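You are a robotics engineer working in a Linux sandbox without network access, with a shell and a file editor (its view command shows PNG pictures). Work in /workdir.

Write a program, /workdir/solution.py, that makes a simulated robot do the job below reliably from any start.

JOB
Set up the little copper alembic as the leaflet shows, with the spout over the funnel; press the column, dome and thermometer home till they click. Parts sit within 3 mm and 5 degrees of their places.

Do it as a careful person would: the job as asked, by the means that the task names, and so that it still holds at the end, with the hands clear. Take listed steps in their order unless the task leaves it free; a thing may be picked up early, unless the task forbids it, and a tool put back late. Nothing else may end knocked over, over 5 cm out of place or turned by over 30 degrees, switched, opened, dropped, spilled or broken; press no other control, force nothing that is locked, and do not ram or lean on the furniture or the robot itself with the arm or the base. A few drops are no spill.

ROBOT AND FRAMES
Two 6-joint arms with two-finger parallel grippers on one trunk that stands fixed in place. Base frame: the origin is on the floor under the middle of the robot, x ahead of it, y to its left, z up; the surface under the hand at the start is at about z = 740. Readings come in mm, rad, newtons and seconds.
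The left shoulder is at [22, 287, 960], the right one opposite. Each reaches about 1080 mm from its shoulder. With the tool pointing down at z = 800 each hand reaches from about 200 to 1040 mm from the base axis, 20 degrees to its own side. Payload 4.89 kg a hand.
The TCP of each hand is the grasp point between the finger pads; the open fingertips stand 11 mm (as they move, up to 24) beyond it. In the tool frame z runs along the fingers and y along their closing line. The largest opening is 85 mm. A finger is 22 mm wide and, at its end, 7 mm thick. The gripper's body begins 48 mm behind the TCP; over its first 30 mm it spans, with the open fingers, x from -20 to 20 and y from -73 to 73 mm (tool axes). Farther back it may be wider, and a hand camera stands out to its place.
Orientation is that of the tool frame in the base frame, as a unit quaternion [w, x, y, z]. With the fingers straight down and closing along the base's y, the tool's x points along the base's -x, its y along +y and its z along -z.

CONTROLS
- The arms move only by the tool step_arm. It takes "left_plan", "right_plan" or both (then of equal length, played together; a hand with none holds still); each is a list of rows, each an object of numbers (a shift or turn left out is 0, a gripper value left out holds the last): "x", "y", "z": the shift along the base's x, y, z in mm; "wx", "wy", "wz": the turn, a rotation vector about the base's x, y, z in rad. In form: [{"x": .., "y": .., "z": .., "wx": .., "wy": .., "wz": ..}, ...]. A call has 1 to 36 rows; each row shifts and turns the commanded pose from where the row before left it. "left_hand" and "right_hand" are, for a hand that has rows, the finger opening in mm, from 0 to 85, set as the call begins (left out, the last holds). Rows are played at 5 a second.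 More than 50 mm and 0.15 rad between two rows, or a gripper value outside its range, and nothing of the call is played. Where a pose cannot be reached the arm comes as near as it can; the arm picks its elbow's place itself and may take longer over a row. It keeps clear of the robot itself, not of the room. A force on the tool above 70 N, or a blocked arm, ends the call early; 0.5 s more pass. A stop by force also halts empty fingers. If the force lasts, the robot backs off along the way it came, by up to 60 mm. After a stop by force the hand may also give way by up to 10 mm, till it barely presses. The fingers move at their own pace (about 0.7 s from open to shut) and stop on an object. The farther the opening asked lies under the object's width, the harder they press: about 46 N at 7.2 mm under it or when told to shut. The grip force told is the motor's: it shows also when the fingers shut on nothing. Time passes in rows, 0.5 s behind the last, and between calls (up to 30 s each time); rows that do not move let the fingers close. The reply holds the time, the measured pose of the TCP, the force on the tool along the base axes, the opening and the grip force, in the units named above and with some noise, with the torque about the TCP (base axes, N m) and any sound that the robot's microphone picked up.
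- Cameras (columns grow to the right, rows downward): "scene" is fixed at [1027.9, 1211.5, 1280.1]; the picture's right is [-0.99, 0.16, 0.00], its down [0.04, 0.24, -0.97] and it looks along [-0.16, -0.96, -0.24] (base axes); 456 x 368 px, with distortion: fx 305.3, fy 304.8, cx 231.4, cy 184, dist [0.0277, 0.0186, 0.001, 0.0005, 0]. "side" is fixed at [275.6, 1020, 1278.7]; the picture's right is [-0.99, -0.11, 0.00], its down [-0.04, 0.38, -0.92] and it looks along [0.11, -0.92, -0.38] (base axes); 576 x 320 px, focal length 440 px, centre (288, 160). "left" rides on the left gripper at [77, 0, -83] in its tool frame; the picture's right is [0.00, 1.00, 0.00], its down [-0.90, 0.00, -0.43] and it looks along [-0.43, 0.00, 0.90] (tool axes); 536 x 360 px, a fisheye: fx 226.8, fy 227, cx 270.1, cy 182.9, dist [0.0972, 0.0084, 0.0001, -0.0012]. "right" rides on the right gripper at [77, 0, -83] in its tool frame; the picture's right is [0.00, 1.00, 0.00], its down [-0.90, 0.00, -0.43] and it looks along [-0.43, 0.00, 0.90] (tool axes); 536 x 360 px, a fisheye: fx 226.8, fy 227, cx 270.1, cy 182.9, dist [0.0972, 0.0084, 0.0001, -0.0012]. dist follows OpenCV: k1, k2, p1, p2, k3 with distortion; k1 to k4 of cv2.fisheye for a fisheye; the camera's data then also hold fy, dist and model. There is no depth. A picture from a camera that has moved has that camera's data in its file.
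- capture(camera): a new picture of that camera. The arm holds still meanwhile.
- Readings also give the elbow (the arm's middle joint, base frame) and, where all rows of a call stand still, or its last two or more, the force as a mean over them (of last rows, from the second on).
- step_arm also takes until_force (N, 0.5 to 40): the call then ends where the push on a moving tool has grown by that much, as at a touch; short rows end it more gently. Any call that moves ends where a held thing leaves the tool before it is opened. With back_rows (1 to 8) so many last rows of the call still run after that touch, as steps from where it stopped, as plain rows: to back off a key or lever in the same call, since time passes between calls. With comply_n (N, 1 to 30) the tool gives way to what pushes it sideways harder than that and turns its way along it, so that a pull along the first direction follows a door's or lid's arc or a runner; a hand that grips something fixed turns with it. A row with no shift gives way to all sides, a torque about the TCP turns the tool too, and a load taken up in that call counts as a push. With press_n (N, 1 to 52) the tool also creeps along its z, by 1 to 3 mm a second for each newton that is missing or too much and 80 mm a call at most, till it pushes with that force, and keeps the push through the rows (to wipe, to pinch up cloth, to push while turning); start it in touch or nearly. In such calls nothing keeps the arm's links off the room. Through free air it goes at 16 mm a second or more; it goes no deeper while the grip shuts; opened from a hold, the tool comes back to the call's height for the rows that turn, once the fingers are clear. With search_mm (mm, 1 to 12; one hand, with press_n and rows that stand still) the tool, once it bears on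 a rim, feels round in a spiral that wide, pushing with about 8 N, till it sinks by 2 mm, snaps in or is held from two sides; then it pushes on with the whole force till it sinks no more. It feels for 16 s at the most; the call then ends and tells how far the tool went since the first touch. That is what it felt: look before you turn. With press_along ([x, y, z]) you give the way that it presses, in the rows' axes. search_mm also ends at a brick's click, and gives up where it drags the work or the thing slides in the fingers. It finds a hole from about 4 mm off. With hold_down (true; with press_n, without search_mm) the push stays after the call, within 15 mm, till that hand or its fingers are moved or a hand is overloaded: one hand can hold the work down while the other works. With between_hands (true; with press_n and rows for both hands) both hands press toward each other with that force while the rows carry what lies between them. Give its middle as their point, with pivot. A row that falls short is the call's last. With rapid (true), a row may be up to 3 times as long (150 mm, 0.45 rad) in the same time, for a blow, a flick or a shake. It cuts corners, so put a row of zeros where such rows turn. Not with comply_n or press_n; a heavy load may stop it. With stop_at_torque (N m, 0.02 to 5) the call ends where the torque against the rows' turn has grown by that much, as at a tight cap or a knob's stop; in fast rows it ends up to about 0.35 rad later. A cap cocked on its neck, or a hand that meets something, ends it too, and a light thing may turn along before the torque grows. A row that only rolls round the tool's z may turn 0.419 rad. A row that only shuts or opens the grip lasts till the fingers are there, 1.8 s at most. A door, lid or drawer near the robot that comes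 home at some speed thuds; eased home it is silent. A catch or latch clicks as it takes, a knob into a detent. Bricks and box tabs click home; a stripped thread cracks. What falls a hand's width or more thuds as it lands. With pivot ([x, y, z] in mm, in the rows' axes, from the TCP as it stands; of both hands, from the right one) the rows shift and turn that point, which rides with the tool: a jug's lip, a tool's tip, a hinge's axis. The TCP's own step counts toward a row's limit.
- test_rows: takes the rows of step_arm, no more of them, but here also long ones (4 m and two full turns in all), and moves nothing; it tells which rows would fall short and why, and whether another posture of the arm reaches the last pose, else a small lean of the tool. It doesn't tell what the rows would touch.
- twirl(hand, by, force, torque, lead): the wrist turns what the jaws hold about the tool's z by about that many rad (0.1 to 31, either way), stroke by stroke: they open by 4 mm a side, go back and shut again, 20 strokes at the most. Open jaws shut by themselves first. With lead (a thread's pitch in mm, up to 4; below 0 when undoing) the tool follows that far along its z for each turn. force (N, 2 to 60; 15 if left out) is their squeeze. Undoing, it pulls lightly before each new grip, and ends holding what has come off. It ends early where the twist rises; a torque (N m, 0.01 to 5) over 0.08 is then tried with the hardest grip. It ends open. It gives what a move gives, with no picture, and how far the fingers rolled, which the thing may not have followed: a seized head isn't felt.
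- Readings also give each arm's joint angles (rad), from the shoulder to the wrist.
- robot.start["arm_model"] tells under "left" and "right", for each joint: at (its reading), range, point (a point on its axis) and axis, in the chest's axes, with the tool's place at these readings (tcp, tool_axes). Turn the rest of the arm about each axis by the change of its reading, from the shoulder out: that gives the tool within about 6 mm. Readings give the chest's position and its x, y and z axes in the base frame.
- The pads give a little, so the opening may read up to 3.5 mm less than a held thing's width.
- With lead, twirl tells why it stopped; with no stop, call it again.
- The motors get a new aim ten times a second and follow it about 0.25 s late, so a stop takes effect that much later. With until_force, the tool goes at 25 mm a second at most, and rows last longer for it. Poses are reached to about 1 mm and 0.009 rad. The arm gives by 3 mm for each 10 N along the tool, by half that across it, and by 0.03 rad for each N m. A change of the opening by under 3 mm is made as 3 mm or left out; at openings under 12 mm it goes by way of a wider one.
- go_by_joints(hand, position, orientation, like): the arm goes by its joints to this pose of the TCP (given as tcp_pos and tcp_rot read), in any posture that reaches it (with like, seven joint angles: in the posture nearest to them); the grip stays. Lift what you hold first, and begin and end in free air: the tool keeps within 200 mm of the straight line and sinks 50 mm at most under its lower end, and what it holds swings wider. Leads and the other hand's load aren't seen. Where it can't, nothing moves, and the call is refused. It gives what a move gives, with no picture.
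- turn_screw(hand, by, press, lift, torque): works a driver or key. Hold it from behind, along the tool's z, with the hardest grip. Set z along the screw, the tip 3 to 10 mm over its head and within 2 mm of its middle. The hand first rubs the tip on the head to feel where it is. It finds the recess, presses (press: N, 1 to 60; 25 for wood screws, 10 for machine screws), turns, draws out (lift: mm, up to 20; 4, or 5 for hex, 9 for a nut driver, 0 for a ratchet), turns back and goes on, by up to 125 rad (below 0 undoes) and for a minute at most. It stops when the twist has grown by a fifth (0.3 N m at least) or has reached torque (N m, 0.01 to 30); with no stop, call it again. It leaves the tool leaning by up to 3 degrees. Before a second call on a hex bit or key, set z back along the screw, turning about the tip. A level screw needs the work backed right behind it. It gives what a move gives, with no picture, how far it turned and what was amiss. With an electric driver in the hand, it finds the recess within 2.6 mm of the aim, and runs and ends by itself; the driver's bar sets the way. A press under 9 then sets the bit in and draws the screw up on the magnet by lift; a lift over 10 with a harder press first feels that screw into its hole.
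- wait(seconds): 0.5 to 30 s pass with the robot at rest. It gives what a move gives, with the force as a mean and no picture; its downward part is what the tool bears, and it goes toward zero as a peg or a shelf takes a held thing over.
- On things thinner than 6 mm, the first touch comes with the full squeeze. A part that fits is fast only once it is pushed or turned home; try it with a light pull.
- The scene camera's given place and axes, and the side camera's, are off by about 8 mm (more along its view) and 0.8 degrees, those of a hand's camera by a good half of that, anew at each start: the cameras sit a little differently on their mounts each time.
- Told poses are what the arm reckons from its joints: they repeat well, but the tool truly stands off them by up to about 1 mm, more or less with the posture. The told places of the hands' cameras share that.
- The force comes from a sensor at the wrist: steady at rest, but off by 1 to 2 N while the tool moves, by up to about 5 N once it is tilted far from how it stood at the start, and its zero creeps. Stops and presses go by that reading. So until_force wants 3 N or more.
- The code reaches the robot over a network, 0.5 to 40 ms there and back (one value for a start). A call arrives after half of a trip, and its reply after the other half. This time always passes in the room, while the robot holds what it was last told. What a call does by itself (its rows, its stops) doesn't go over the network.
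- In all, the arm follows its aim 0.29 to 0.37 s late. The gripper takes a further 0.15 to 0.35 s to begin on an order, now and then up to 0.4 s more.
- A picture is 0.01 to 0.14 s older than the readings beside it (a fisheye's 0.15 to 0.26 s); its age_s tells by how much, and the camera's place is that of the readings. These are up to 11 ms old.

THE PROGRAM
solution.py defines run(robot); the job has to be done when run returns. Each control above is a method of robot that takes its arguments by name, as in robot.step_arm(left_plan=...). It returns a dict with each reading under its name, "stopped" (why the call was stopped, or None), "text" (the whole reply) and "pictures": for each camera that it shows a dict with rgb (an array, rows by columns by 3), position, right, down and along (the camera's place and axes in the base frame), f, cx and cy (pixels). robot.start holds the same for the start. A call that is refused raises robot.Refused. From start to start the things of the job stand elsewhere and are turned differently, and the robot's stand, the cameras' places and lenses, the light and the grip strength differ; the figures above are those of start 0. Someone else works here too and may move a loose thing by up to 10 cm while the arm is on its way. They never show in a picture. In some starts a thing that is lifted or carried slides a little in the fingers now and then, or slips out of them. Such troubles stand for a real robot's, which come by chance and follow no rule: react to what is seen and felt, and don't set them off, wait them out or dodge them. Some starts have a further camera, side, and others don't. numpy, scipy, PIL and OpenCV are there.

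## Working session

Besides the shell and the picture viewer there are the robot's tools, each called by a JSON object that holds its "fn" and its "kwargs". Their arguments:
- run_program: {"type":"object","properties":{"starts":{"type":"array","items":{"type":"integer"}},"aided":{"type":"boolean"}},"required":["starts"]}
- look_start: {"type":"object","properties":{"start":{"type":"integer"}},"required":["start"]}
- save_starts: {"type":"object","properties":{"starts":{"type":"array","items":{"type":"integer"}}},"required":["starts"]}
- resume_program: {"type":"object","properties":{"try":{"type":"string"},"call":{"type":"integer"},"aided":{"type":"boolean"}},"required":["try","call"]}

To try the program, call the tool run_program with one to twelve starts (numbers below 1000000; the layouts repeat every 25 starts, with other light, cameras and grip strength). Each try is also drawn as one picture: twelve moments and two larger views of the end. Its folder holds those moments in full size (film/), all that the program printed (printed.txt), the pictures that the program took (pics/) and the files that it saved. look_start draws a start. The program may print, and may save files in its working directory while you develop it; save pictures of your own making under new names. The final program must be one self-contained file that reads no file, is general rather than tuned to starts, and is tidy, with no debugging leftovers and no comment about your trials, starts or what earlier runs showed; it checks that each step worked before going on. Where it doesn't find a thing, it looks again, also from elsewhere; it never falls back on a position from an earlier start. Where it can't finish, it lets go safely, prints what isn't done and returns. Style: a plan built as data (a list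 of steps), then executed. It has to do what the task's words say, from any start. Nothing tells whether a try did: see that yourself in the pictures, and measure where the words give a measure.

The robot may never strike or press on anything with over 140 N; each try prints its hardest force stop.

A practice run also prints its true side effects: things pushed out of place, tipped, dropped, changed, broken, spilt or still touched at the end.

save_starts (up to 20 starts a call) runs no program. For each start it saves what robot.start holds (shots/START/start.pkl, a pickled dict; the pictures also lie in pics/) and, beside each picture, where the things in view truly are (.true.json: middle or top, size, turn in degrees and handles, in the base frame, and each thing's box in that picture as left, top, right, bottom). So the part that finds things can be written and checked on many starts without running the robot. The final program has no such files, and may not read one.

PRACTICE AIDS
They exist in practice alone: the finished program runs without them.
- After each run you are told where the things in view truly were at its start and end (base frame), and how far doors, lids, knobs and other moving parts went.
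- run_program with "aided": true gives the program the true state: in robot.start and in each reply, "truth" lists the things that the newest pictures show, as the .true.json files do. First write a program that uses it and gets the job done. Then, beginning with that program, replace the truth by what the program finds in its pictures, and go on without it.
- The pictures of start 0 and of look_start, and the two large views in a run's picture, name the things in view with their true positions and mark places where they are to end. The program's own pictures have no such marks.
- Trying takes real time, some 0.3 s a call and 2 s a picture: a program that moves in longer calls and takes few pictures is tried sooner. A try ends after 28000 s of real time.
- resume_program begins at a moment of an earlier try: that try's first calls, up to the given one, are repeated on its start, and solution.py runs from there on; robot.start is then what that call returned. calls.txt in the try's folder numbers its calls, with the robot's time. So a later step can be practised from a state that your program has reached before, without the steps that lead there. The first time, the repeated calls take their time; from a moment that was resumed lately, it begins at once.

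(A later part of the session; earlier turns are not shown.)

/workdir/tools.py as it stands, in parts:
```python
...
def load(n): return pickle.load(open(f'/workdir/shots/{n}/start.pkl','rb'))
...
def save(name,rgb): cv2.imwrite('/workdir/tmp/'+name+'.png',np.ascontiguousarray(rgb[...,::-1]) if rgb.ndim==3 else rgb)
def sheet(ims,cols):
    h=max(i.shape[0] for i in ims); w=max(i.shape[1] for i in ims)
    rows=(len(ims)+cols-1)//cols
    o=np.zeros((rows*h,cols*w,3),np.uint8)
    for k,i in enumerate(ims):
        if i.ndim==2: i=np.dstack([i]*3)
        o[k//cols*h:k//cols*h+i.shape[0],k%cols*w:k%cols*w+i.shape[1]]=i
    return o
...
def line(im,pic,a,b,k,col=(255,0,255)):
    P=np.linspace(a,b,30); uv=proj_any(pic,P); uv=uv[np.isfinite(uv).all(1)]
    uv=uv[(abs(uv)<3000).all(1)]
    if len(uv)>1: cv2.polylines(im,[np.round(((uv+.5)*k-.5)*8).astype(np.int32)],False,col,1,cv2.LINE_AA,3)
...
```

```bash
cd /workdir; rm -f tmp/a.png; python3 - <<'E'
from dev import *
ims=[]
for n,c in((3,'side'),(5,'side'),(18,'side'),(12,'scene'),(22,'side'),(24,'side')):
    p=load(n)['pictures'][c]; im=cv2.resize(p['rgb'],None,fx=440/p['rgb'].shape[1],fy=440/p['rgb'].shape[1],interpolation=cv2.INTER_AREA); k=440/p['rgb'].shape[1]
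    for a,b in(([20,80,800],[20,80,1800]),([20,-80,800],[20,-80,1800])): line(im,p,a,b,k)
    ims.append(im)
save('a',sheet(ims,3))
print([(n,np.round(load(n)['pictures']['scene']['position']).tolist()) for n in range(30) if 'head' in load(n)['text']])
print(load(3)['text'])
E
```

```text
[(2, [-12.0, 6.0, 1482.0]), (3, [-11.0, 7.0, 1484.0]), (4, [-11.0, 8.0, 1484.0]), (5, [-14.0, 5.0, 1481.0]), (6, [-23.0, -4.0, 1473.0]), (8, [-10.0, -7.0, 1485.0]), (9, [9.0, 11.0, 1515.0]), (10, [-13.0, 2.0, 1482.0]), (11, [-8.0, -2.0, 1487.0]), (13, [-9.0, -6.0, 1486.0]), (14, [-12.0, 4.0, 1482.0]), (15, [-12.0, 8.0, 1483.0]), (16, [-13.0, 3.0, 1482.0]), (17, [-11.0, 12.0, 1484.0]), (18, [-13.0, 5.0, 1482.0]), (19, [-13.0, 2.0, 1481.0]), (22, [-8.0, 5.0, 1482.0]), (26, [-6.0, 4.0, 1489.0]), (27, [-14.0, 8.0, 1481.0]), (28, [-10.0, 5.0, 1485.0]), (29, [-11.0, 11.0, 1484.0])]
clock: 0.0
left_tcp_pos: [563.0, 366.1, 1035.0]
left_tcp_rot: [0.0, 0.001, 1.0, 0.0]
left_wrist_force: [0.0, 0.0, 0.0]
left_wrist_torque: [0.0, 0.0, 0.0]
left_finger_gap: 85.1
left_gripper_force: 0.0
left_joint angles: [-0.161, 0.026, 0.0, 1.824, 1.848, 1.571, -0.162]
left_elbow: [72.1, 415.0, 1384.9]
right_tcp_pos: [549.1, -112.4, 1013.9]
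right_tcp_rot: [0.0, 0.0, 1.0, 0.0]
right_wrist_force: [0.0, 0.0, 0.0]
right_wrist_torque: [0.0, 0.0, 0.0]
right_finger_gap: 85.1
right_gripper_force: 0.1
right_joint angles: [0.328, 0.211, 0.0, 1.67, 1.881, 1.571, 0.326]
right_elbow: [142.1, -385.0, 1375.9]
chest position: [0.1, 0.1, 959.9]
chest axes: [[1.0, 0.0, 0.0], [0.0, 1.0, 0.0], [0.0, 0.0, 1.0]]
head pan, tilt: [0.098, 0.995]
```

View /workdir/tmp/a.png

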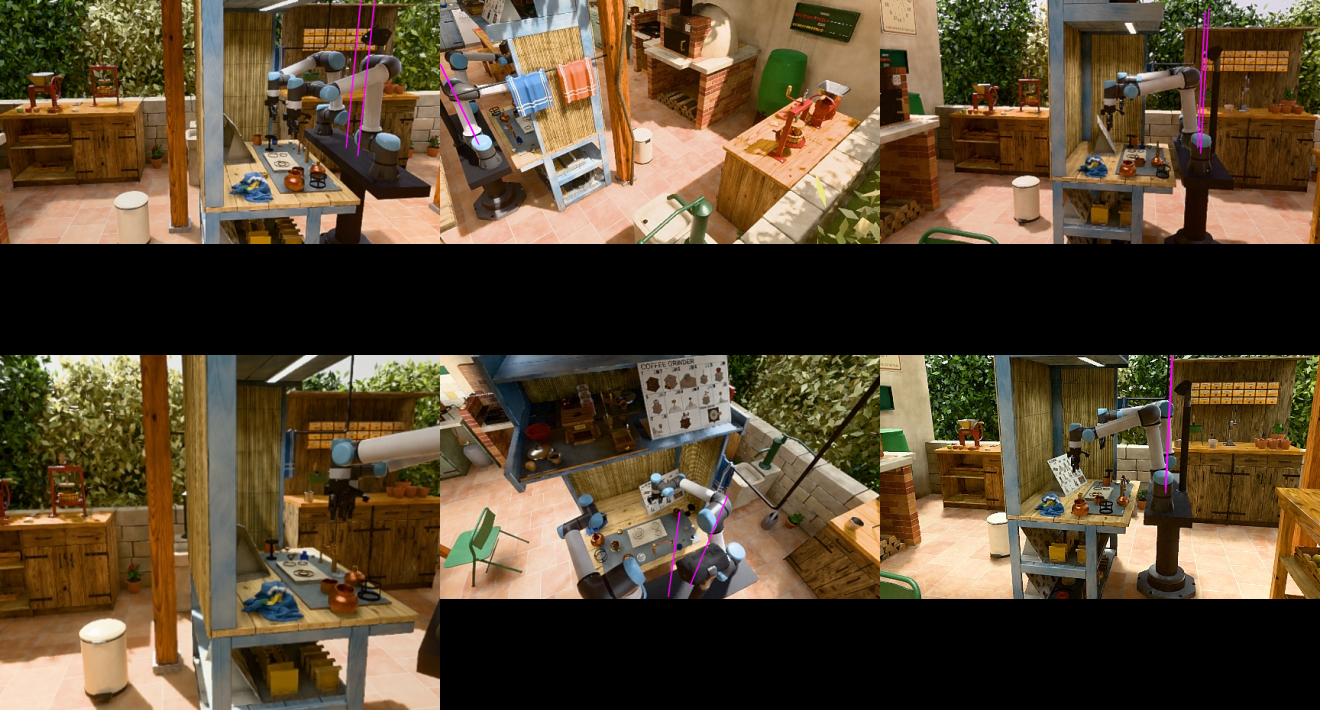

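```bash
cd /workdir && ls -la . src tmp runs | head -150 && wc src/*.py
```

```text
.:
total 148
drwxr-xr-x  8 agent agent  4096 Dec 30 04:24 .
drwxr-xr-x 22 root  root   4096 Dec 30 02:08 ..
-rwxr-xr-x  1 agent agent   127 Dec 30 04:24 build.sh
-rw-r--r--  1 agent agent  3575 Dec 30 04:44 dev.py
-rw-r--r--  1 agent agent   658 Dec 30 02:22 e1.py
-rw-r--r--  1 agent agent  1578 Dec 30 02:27 e2.py
-rw-r--r--  1 agent agent  2253 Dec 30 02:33 e3.py
-rw-r--r--  1 agent agent  3474 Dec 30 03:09 e4.py
-rw-r--r--  1 agent agent  3318 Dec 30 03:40 e5.py
-rw-r--r--  1 agent agent  4106 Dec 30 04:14 e6.py
-rw-r--r--  1 agent agent  3077 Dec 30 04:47 e7.py
-rw-r--r--  1 agent agent  2975 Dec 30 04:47 hooks.py
drwxr-xr-x  2 agent agent  4096 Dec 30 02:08 pics
drwxr-xr-x 12 agent agent  4096 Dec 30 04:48 runs
drwxr-xr-x 32 agent agent  4096 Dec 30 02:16 shots
-rw-r--r--  1 agent agent 51321 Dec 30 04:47 solution.py
drwxr-xr-x  2 agent agent  4096 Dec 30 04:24 src
drwxr-xr-x  3 agent agent  4096 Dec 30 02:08 start0
drwxr-xr-x  2 agent agent  4096 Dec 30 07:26 tmp
-rw-r--r--  1 agent agent  3004 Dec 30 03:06 tools.py
-rw-r--r--  1 agent agent  2115 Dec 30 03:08 xk.py
-rw-r--r--  1 agent agent  2069 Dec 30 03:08 xlib.py

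runs:
total 48
drwxr-xr-x 12 agent agent 4096 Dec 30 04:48 .
drwxr-xr-x  8 agent agent 4096 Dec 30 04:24 ..
drwxr-xr-x  4 agent agent 4096 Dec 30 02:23 003_start0
drwxr-xr-x  4 agent agent 4096 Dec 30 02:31 004_start0
drwxr-xr-x  4 agent agent 4096 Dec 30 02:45 005_start8
drwxr-xr-x  4 agent agent 4096 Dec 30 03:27 006_start33
drwxr-xr-x  4 agent agent 4096 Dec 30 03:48 007_start25
drwxr-xr-x  4 agent agent 4096 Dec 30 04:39 008_start0
drwxr-xr-x  4 agent agent 4096 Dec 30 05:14 009_start0
drwxr-xr-x  4 agent agent 4096 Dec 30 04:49 009_start24
drwxr-xr-x  4 agent agent 4096 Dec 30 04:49 009_start3
drwxr-xr-x  4 agent agent 4096 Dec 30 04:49 009_start7

src:
total 64
drwxr-xr-x 2 agent agent  4096 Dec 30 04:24 .
drwxr-xr-x 8 agent agent  4096 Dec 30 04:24 ..
-rw-r--r-- 1 agent agent  1977 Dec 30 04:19 a_geom.py
-rw-r--r-- 1 agent agent  5842 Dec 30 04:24 b_solid.py
-rw-r--r-- 1 agent agent  6509 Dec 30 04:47 c_kit.py
-rw-r--r-- 1 agent agent  7341 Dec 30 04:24 d_arm.py
-rw-r--r-- 1 agent agent 10279 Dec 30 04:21 e_view.py
-rw-r--r-- 1 agent agent  3511 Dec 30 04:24 g_hand.py
-rw-r--r-- 1 agent agent  9810 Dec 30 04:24 h_job.py

tmp:
total 4648
drwxr-xr-x 2 agent agent    4096 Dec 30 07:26 .
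drwxr-xr-x 8 agent agent    4096 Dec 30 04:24 ..
-rw-r--r-- 1 agent agent 1411398 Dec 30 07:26 a.png
-rw-r--r-- 1 agent agent 2004654 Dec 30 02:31 b.png
-rw-r--r-- 1 agent agent    3472 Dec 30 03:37 cal.py
-rw-r--r-- 1 agent agent     423 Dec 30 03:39 cal006tcp.pkl
-rw-r--r-- 1 agent agent     372 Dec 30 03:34 cal006told.pkl
-rw-r--r-- 1 agent agent     423 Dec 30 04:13 cal007tcp.pkl
-rw-r--r-- 1 agent agent    3498 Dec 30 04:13 cal7.py
-rw-r--r-- 1 agent agent    1545 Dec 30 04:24 dry.py
-rw-r--r-- 1 agent agent     582 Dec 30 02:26 env.py
-rw-r--r-- 1 agent agent 1277747 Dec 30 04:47 log.pkl
-rw-r--r-- 1 agent agent    3174 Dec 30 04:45 refine.py
-rw-r--r-- 1 agent agent    2208 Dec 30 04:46 setposes.pkl
-rw-r--r-- 1 agent agent     246 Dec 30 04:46 setprof.py
-rw-r--r-- 1 agent agent     502 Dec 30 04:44 sets.py
-rw-r--r-- 1 agent agent     966 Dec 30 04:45 show1.py
-rw-r--r-- 1 agent agent    2968 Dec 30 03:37 v0.py
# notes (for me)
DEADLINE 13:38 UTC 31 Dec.
   74   259  1977 src/a_geom.py
  115   749  5842 src/b_solid.py
  137   972  6509 src/c_kit.py
  132  1052  7341 src/d_arm.py
  194  1386 10279 src/e_view.py
   76   381  3511 src/g_hand.py
  201  1095  9810 src/h_job.py
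  929  5894 45269 total
```

```bash
cd /workdir && cat src/a_geom.py src/b_solid.py src/c_kit.py
```

```text
"""Sets up the little copper alembic. Lengths are in mm, forces in N, poses are 4 x 4 matrices."""
import itertools
from dataclasses import dataclass
from functools import cached_property

import cv2
import numpy as np
from scipy.sparse.csgraph import shortest_path
from scipy.spatial import cKDTree
from scipy.spatial.transform import Rotation

# ---------------------------------------------------------------- poses

EX, EY, UP = np.eye(3)


def dot(a, b):
    return np.sum(a * b, axis=-1)


def norm(v):
    return np.linalg.norm(v, axis=-1)


def unit(v):
    return v / (norm(v)[..., None] + 1e-12)


def angle(a, b):
    return np.degrees(np.arccos(np.clip(dot(unit(a), unit(b)), -1, 1)))


def pose(position=(0, 0, 0), rotation=np.eye(3)):
    T = np.eye(4)
    T[:3, :3], T[:3, 3] = rotation, position
    return T


def turn(axis, degrees):
    return pose(rotation=Rotation.from_rotvec(np.radians(degrees) * axis).as_matrix())


def swing(a, b):
    """The shortest turn that takes direction a to direction b."""
    axis = np.cross(a, b)
    return turn(unit(axis if norm(axis) > 1e-9 else np.cross(a, [.6, .8, .1])), angle(a, b))


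def inv(T):
    return pose(-T[:3, :3].T @ T[:3, 3], T[:3, :3].T)


def apply(T, points):
    """Points moved by a pose, or by each of a stack of poses."""
    moved = np.asarray(points, float) @ np.swapaxes(T[..., :3, :3], -1, -2)
    return moved + (T[:3, 3] if T.ndim == 2 else T[:, None, :3, 3])


def raised(T, height):
    return pose(height * UP) @ T


def backed(T, distance):
    return T @ pose(-distance * UP)


def nudged(T, step):
    """T shifted by step[:3] and turned about its origin by the rotation vector step[3:]."""
    return pose(T[:3, 3] + step[:3], Rotation.from_rotvec(step[3:]).as_matrix() @ T[:3, :3])


def difference(T, origin):
    """The step by which origin has to be nudged to become T."""
    return np.r_[T[:3, 3] - origin[:3, 3], Rotation.from_matrix(T[:3, :3] @ origin[:3, :3].T).as_rotvec()]

# ---------------------------------------------------------------- shapes


class Lathe:
    """A surface of revolution about z. The (radius, height) profile has the material on its left."""

    def __init__(self, profile, frame=np.eye(4), rims=True):
        self.profile, self.frame, self.back, self.rims = np.array(profile, float), frame, inv(frame), rims
        self.start, self.run = self.profile[:-1], np.diff(self.profile, axis=0)
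        self.length = norm(self.run)
        self.normal = np.c_[self.run[:, 1], -self.run[:, 0]] / self.length[:, None]
        self.creased = dot(self.normal[1:], self.normal[:-1]) < 0.6

    def outline(self, eye, spacing):
        """Points, tangents and weights of the silhouettes and creases for an eye; hidden ones included."""
        eye = apply(self.back, eye)
        far, bearing = np.hypot(*eye[:2]) + 1e-9, np.arctan2(eye[1], eye[0])
        lean = dot(self.normal, [0, eye[2]] - self.start)
        slope = self.normal[:, 0] * far
        flank = np.flatnonzero(np.abs(lean) < np.abs(slope))
        which, share = spread(np.maximum(np.round(self.length[flank] / spacing), 1).astype(int))
        face = np.tile(flank[which], 2)
        theta = np.repeat([1, -1], len(which)) * np.arccos(-lean[face] / slope[face])
        rz = self.start[face] + np.tile(share, 2)[:, None] * self.run[face]
        along = np.c_[self.run[face] / self.length[face, None], np.zeros(len(face))]
        weight = np.minimum(self.length[face] / spacing, 1)
        if self.rims:
            face, share = spread(np.ceil(2 * np.pi * self.profile[1:-1, 0] / spacing).astype(int))
            around = 2 * np.pi * share
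            front = [slope[f] * np.cos(around) + lean[f] > 0 for f in (face, face + 1)]
            border = front[0] != front[1]
            keep = border | (front[0] & self.creased[face])
            theta, rz = np.r_[theta, around[keep]], np.r_[rz, self.profile[face[keep] + 1]]
            along = np.r_[along, np.tile([0, 0, 1.], (keep.sum(), 1))]
            weight = np.r_[weight, np.where(border[keep], 1, 0.35)]
        c, s = np.cos(theta + bearing), np.sin(theta + bearing)
        tangent = np.c_[along[:, 0] * c - along[:, 2] * s, along[:, 0] * s + along[:, 2] * c, along[:, 1]]
        return apply(self.frame, np.c_[rz[:, 0] * c, rz[:, 0] * s, rz[:, 1]]), tangent @ self.frame[:3, :3].T, weight

    def hides(self, points, eye):
        p = apply(self.back, points)
        v = unit(apply(self.back, eye) - p)
        dr, dz = self.run[:, 0], np.where(self.run[:, 1] == 0, 1e-3, self.run[:, 1])
        g, h = self.start[:, 0] * dz + dr * (p[:, 2:] - self.start[:, 1]), dr * v[:, 2:]
        a = dz ** 2 * (1 - v[:, 2:] ** 2) - h ** 2 + 1e-15
        b = dz ** 2 * np.sum(p[:, :2] * v[:, :2], axis=1, keepdims=True) - g * h
        c = dz ** 2 * np.sum(p[:, :2] ** 2, axis=1, keepdims=True) - g ** 2
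        square = b * b - a * c
        root, hit = np.sqrt(np.maximum(square, 0)), False
        for t in ((root - b) / a, (-root - b) / a):
            share = (p[:, 2:] + t * v[:, 2:] - self.start[:, 1]) / dz
            hit = hit | ((square > 0) & (t > 0.8) & (share >= 0) & (share <= 1))
        return hit.any(axis=1)

    def skin(self, spacing):
        """Points spread over the surface."""
        face, share = spread(np.ceil(self.length / spacing).astype(int))
        rz = np.r_[self.start[face] + share[:, None] * self.run[face], self.profile]
        ring, share = spread(np.maximum(np.ceil(2 * np.pi * rz[:, 0] / spacing), 1).astype(int))
        around = 2 * np.pi * share
        return apply(self.frame, np.c_[rz[ring, 0] * np.cos(around), rz[ring, 0] * np.sin(around), rz[ring, 1]])


class Block:
    """A box between two corners; its outline is that of its top."""

    def __init__(self, low, high, frame=np.eye(4)):
        self.low, self.high = np.minimum(low, high).astype(float), np.maximum(low, high).astype(float)
        self.frame, self.back = frame, inv(frame)

    def at(self, T):
        return Block(self.low, self.high, T @ self.frame)

    def outline(self, eye, spacing):
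        (x0, y0, _), (x1, y1, z) = self.low, self.high
        corners = np.array([[x0, y0, z], [x1, y0, z], [x1, y1, z], [x0, y1, z], [x0, y0, z]])
        run = np.diff(corners, axis=0)
        side, share = spread(np.ceil(norm(run) / spacing).astype(int))
        points = corners[side] + share[:, None] * run[side]
        return apply(self.frame, points), unit(run[side]) @ self.frame[:3, :3].T, np.ones(len(side))

    def hides(self, points, eye):
        p = apply(self.back, points)
        v = apply(self.back, eye) - p + 1e-9
        t0, t1 = (self.low - p) / v, (self.high - p) / v
        return np.maximum(np.minimum(t0, t1).max(axis=1), 0.005) < np.minimum(np.maximum(t0, t1).min(axis=1), 1)

    def distance(self, points):
        d = np.abs(apply(self.back, points) - (self.low + self.high) / 2) - (self.high - self.low) / 2
        return norm(np.maximum(d, 0)) + np.minimum(d.max(axis=-1), 0)


def spread(counts):
    """For items cut into so many pieces each: every piece's item, and its middle as a share of that item."""
    item = np.repeat(np.arange(len(counts)), counts)
    return item, (np.arange(len(item)) - (np.cumsum(counts) - counts)[item] + 0.5) / counts[item]


def tube(radius, *path):
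    path = np.array(path, float)
    return [Lathe([(radius, 0), (radius, norm(b - a))], pose(a) @ swing(UP, b - a), rims=False)
            for a, b in zip(path, path[1:])]


def hidden(points, eye, things):
    """Which points the things, each (shapes, pose), hide from the eye."""
    result = np.zeros(len(points), bool)
    for shapes, T in things:
        back = inv(T)
        local, local_eye = apply(back, points), apply(back, eye)
        for shape in shapes:
            result |= shape.hides(local, local_eye)
    return result



# ---------------------------------------------------------------- the kit and the plan

DOWN = pose(rotation=np.diag([-1., 1, -1]))


def fingertip(gap):
    """How far the fingertips stand beyond the TCP at an opening."""
    return 11 + 57 * (np.sqrt(1 - (0.643 - (85 - gap) / 114) ** 2) - 0.766)


@dataclass(eq=False)
class Grip:
    """A round stretch of a part, so wide, that the fingertips pass by `reach` when they hold it at `point`."""
    point: tuple
    width: float
    reach: float
    frame: object = None
    dislike: float = 0
    slants: tuple = tuple(range(-165, 181, 15))

    @property
    def opening(self):
        return min(self.width + 24, 85)

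    @cached_property
    def grasps(self):
        """Tool poses in the part's frame, by slant and by bearing."""
        frame = np.eye(4) if self.frame is None else self.frame
        return np.array([[frame @ turn(UP, bearing) @ pose(self.point) @ turn(EY, slant)
                          @ backed(DOWN, fingertip(self.width) - self.reach)
                          for bearing in range(0, 360, 15)] for slant in self.slants])


@dataclass(eq=False)
class Part:
    """A loose part. A keyed one is not the same all round; `rests` are the tilts at which it can lie."""
    name: str
    colour: str
    shapes: list
    grips: list
    rests: tuple = (90,)
    keyed: bool = False

    @cached_property
    def skin(self):
        return np.concatenate([shape.skin(4) for shape in self.shapes])

    @cached_property
    def hull(self):
        return np.concatenate([shape.skin(10) for shape in self.shapes])

    @cached_property
    def middle(self):
        return (self.skin.min(axis=0) + self.skin.max(axis=0)) / 2

    @cached_property
    def radius(self):
        return norm(self.skin - self.middle).max()


BURNER = Part("burner", "brass", [Lathe([(0, 0), (22, 0), (22, 20.5), (18.8, 26), (4, 28.6), (4, 35.5), (2.4, 35.5), (2.4, 42), (0, 42)])],
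    [Grip((0, 0, 16), 44, 5)])
TRIVET = Part("trivet", "iron", [
    Lathe([(42, 0), (43.9, 0), (43.9, 12), (40, 12), (40, 0), (42, 0)]),
    Lathe([(42, 52), (45.9, 52), (45.9, 62), (40.2, 62), (40.2, 52), (42, 52)])],
    [Grip((0, 42, 57), 7, 10)])
POT = Part("pot", "copper", [Lathe([(0, 0), (36.5, 0), (36.5, 7), (47.4, 7), (52.5, 15.6), (54.7, 23), (55.8, 33.4), (53.4, 47.3), (48.7, 56.2), (43.8, 62.9), (35.8, 68.9), (35.8, 90), (33.2, 90), (33.2, 68), (26.8, 68), (26.8, 66), (45, 56), (53, 32), (35, 9), (0, 9)])],
    [Grip((0, 0, 80), 72, 8)])
SIEVE = Part("sieve", "white", [Lathe([(0, 0), (30.4, 0), (30.4, 2.7), (2.5, 2.7), (2.5, 23.5), (6.9, 23.5), (6.9, 35.2), (2, 38), (0, 38)])],
    [Grip((0, 0, 30), 13.5, 8)])
COLUMN = Part("column", "copper", [Lathe([(29, 0), (30, 0), (30, 12), (37, 12), (37, 15), (35, 15), (35, 52), (32.5, 52), (32.5, 15), (28.2, 15), (28.2, 0), (29, 0)])],
    [Grip((0, 0, 36), 70, 14)])
DOME = Part("dome", "copper", [Lathe([(0, 40), (28, 20), (28, 0), (29.8, 0), (29.8, 12), (35.8, 12), (41.8, 19), (44.6, 29.7), (43.9, 36), (39.6, 46), (23.4, 60), (10.4, 66.1), (10.4, 87), (8.5, 87), (8.5, 60), (0, 60)])],
    [Grip((0, 0, 78), 20.5, 8)])
FLASK = Part("flask", "blue", [Lathe([(0, 0), (21.8, 0), (21.8, 35.4), (10.3, 49.8), (10.3, 62), (7.5, 62), (7.5, 50), (0, 50)])],
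    [Grip((0, 0, 27), 43.5, 10)])
STAND = Part("stand", "iron", [Lathe([(0, 0), (29.6, 0), (29.6, 8.7), (7.7, 8.7), (7.7, 96.2), (36.8, 96.2), (36.8, 106), (35, 106), (35, 101), (0, 101)])],
    [Grip((0, 0, 101), 74, 12)])
FUNNEL = Part("funnel", "steel", [Lathe([(0, 0), (4, 0), (6.3, 3), (6.3, 13.5), (9.7, 13.5), (20.3, 26.5), (20.3, 36), (18, 36), (18, 27), (6.5, 14), (5.4, 14), (5.4, 14.3), (0, 14.3)])],
    [Grip((0, 0, 31), 41, 7)])
COOLER = Part("cooler", "copper", [
    Lathe([(0, 0), (31.5, 0), (32.7, 3.4), (32.7, 70), (30.2, 70), (30.2, 4), (10.5, 4), (10.5, 85), (8.6, 85), (8.6, 66), (0, 66)]),
    *tube(3, (33, 0, 22), (67, 0, 18), (70, 0, 15), (70, 0, 4))],
    [Grip((0, 0, 58), 66, 12)], keyed=True)
NECK = Part("swan neck", "copper", [
    Lathe([(0, 0), (5.2, 0), (5.2, 14), (8.5, 14), (8.5, 22), (6, 22), (6, 48), (7, 48), (7, 62), (3, 62), (3, 50),
           (0, 50)]),
    Lathe([(0, 0), (5.2, 0), (5.2, 14), (8.5, 14), (8.5, 22), (6, 22)], pose((155.7, 0, -74))),
    *tube(6, (6, 0, 35.3), (32, 0, 42.4), (56, 0, 46), (128, 0, 25.4), (143, 0, 18.7), (153, 0, 4.3), (155.7, 0, -5),
          (155.7, 0, -52))],
    [Grip((0, 0, 0), 11.6, 10, pose((50, 0, 45)) @ turn(EY, 90))], keyed=True)
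THERMOMETER = Part("thermometer", "white", [Lathe([(0, 0), (1.1, 0), (2.2, 2.7), (2.2, 18), (16, 18), (16, 29), (0, 29)])],
    [Grip((0, 0, 23), 32, 6)])


@dataclass(eq=False)
class Step:
    """Seat a part at a place in the frame of the part that carries it, or of the slab; it goes `depth` in."""
    part: Part
    on: object
    at: tuple
    depth: float
    click: bool = False
    toward: object = None


PLAN = [
    Step(BURNER, None, (15, 70, 0), 7),
    Step(TRIVET, None, (15, 70, 0), 7),
    Step(POT, TRIVET, (0, 0, 55), 7),
    Step(SIEVE, POT, (0, 0, 68), 22),
    Step(COLUMN, POT, (0, 0, 78), 12, click=True),
    Step(DOME, COLUMN, (0, 0, 40), 12, click=True),
    Step(FLASK, None, (-40, -85, 0), 7),
    Step(STAND, None, (30, -85, 0), 7),
    Step(FUNNEL, FLASK, (0, 0, 50), 12),
    Step(COOLER, STAND, (0, 0, 101), 5, toward=FUNNEL),
    Step(NECK, DOME, (0, 0, 73), 14, toward=COOLER),
    Step(THERMOMETER, NECK, (0, 0, 45), 17, click=True),
]

# The workplace, in the frame of the slab's top: x away from the robot, y to its left.
SLAB = Block((-85, -150, -22), (85, 150, 0))
BOARD = Block((-225, -400, -32), (115, 400, -22))
TABLE = Block((-270, -520, -200), (545, 520, -32))
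SCREENS = [Block((-68, -700, -200), (700, -490, 1200)), Block((530, -700, -200), (700, 560, 1200)),
           Block((-100, -700, 850), (700, 560, 1200))]
SHIRT = Block((160, 275, -32), (390, 500, 90))
RINGS = [(15, 70, 44.7), (15, 70, 22.7), (30, -85, 30.7), (-40, -85, 22.7)]
FITTINGS = [Lathe([(r + 3, -1), (r + 3, 7), (r, 7), (r, -1)], pose((x, y, 0))) for x, y, r in RINGS] + [
    Lathe([(r, -22), (r, top), (r - 6, top), (r - 6, -22)], pose((x, y, 0)))
    for x, y, r, top in [(-85, -330, 14.5, -6), (-170, -260, 9.5, -4), (-170, 0, 11.5, 68), (-170, -156, 11.5, -6)]]
FITTINGS_SKIN = np.concatenate([shape.skin(4) for shape in FITTINGS])
LEAFLET = Block((-153, -210, -60), (153, 210, 0), pose((-19, 0, 132)) @ turn(EY, -60))
ROBOT_BED = [Block((-400, -620, 0), (175, 620, 800)), Block((-400, -80, 0), (20, 80, 2000))]
```

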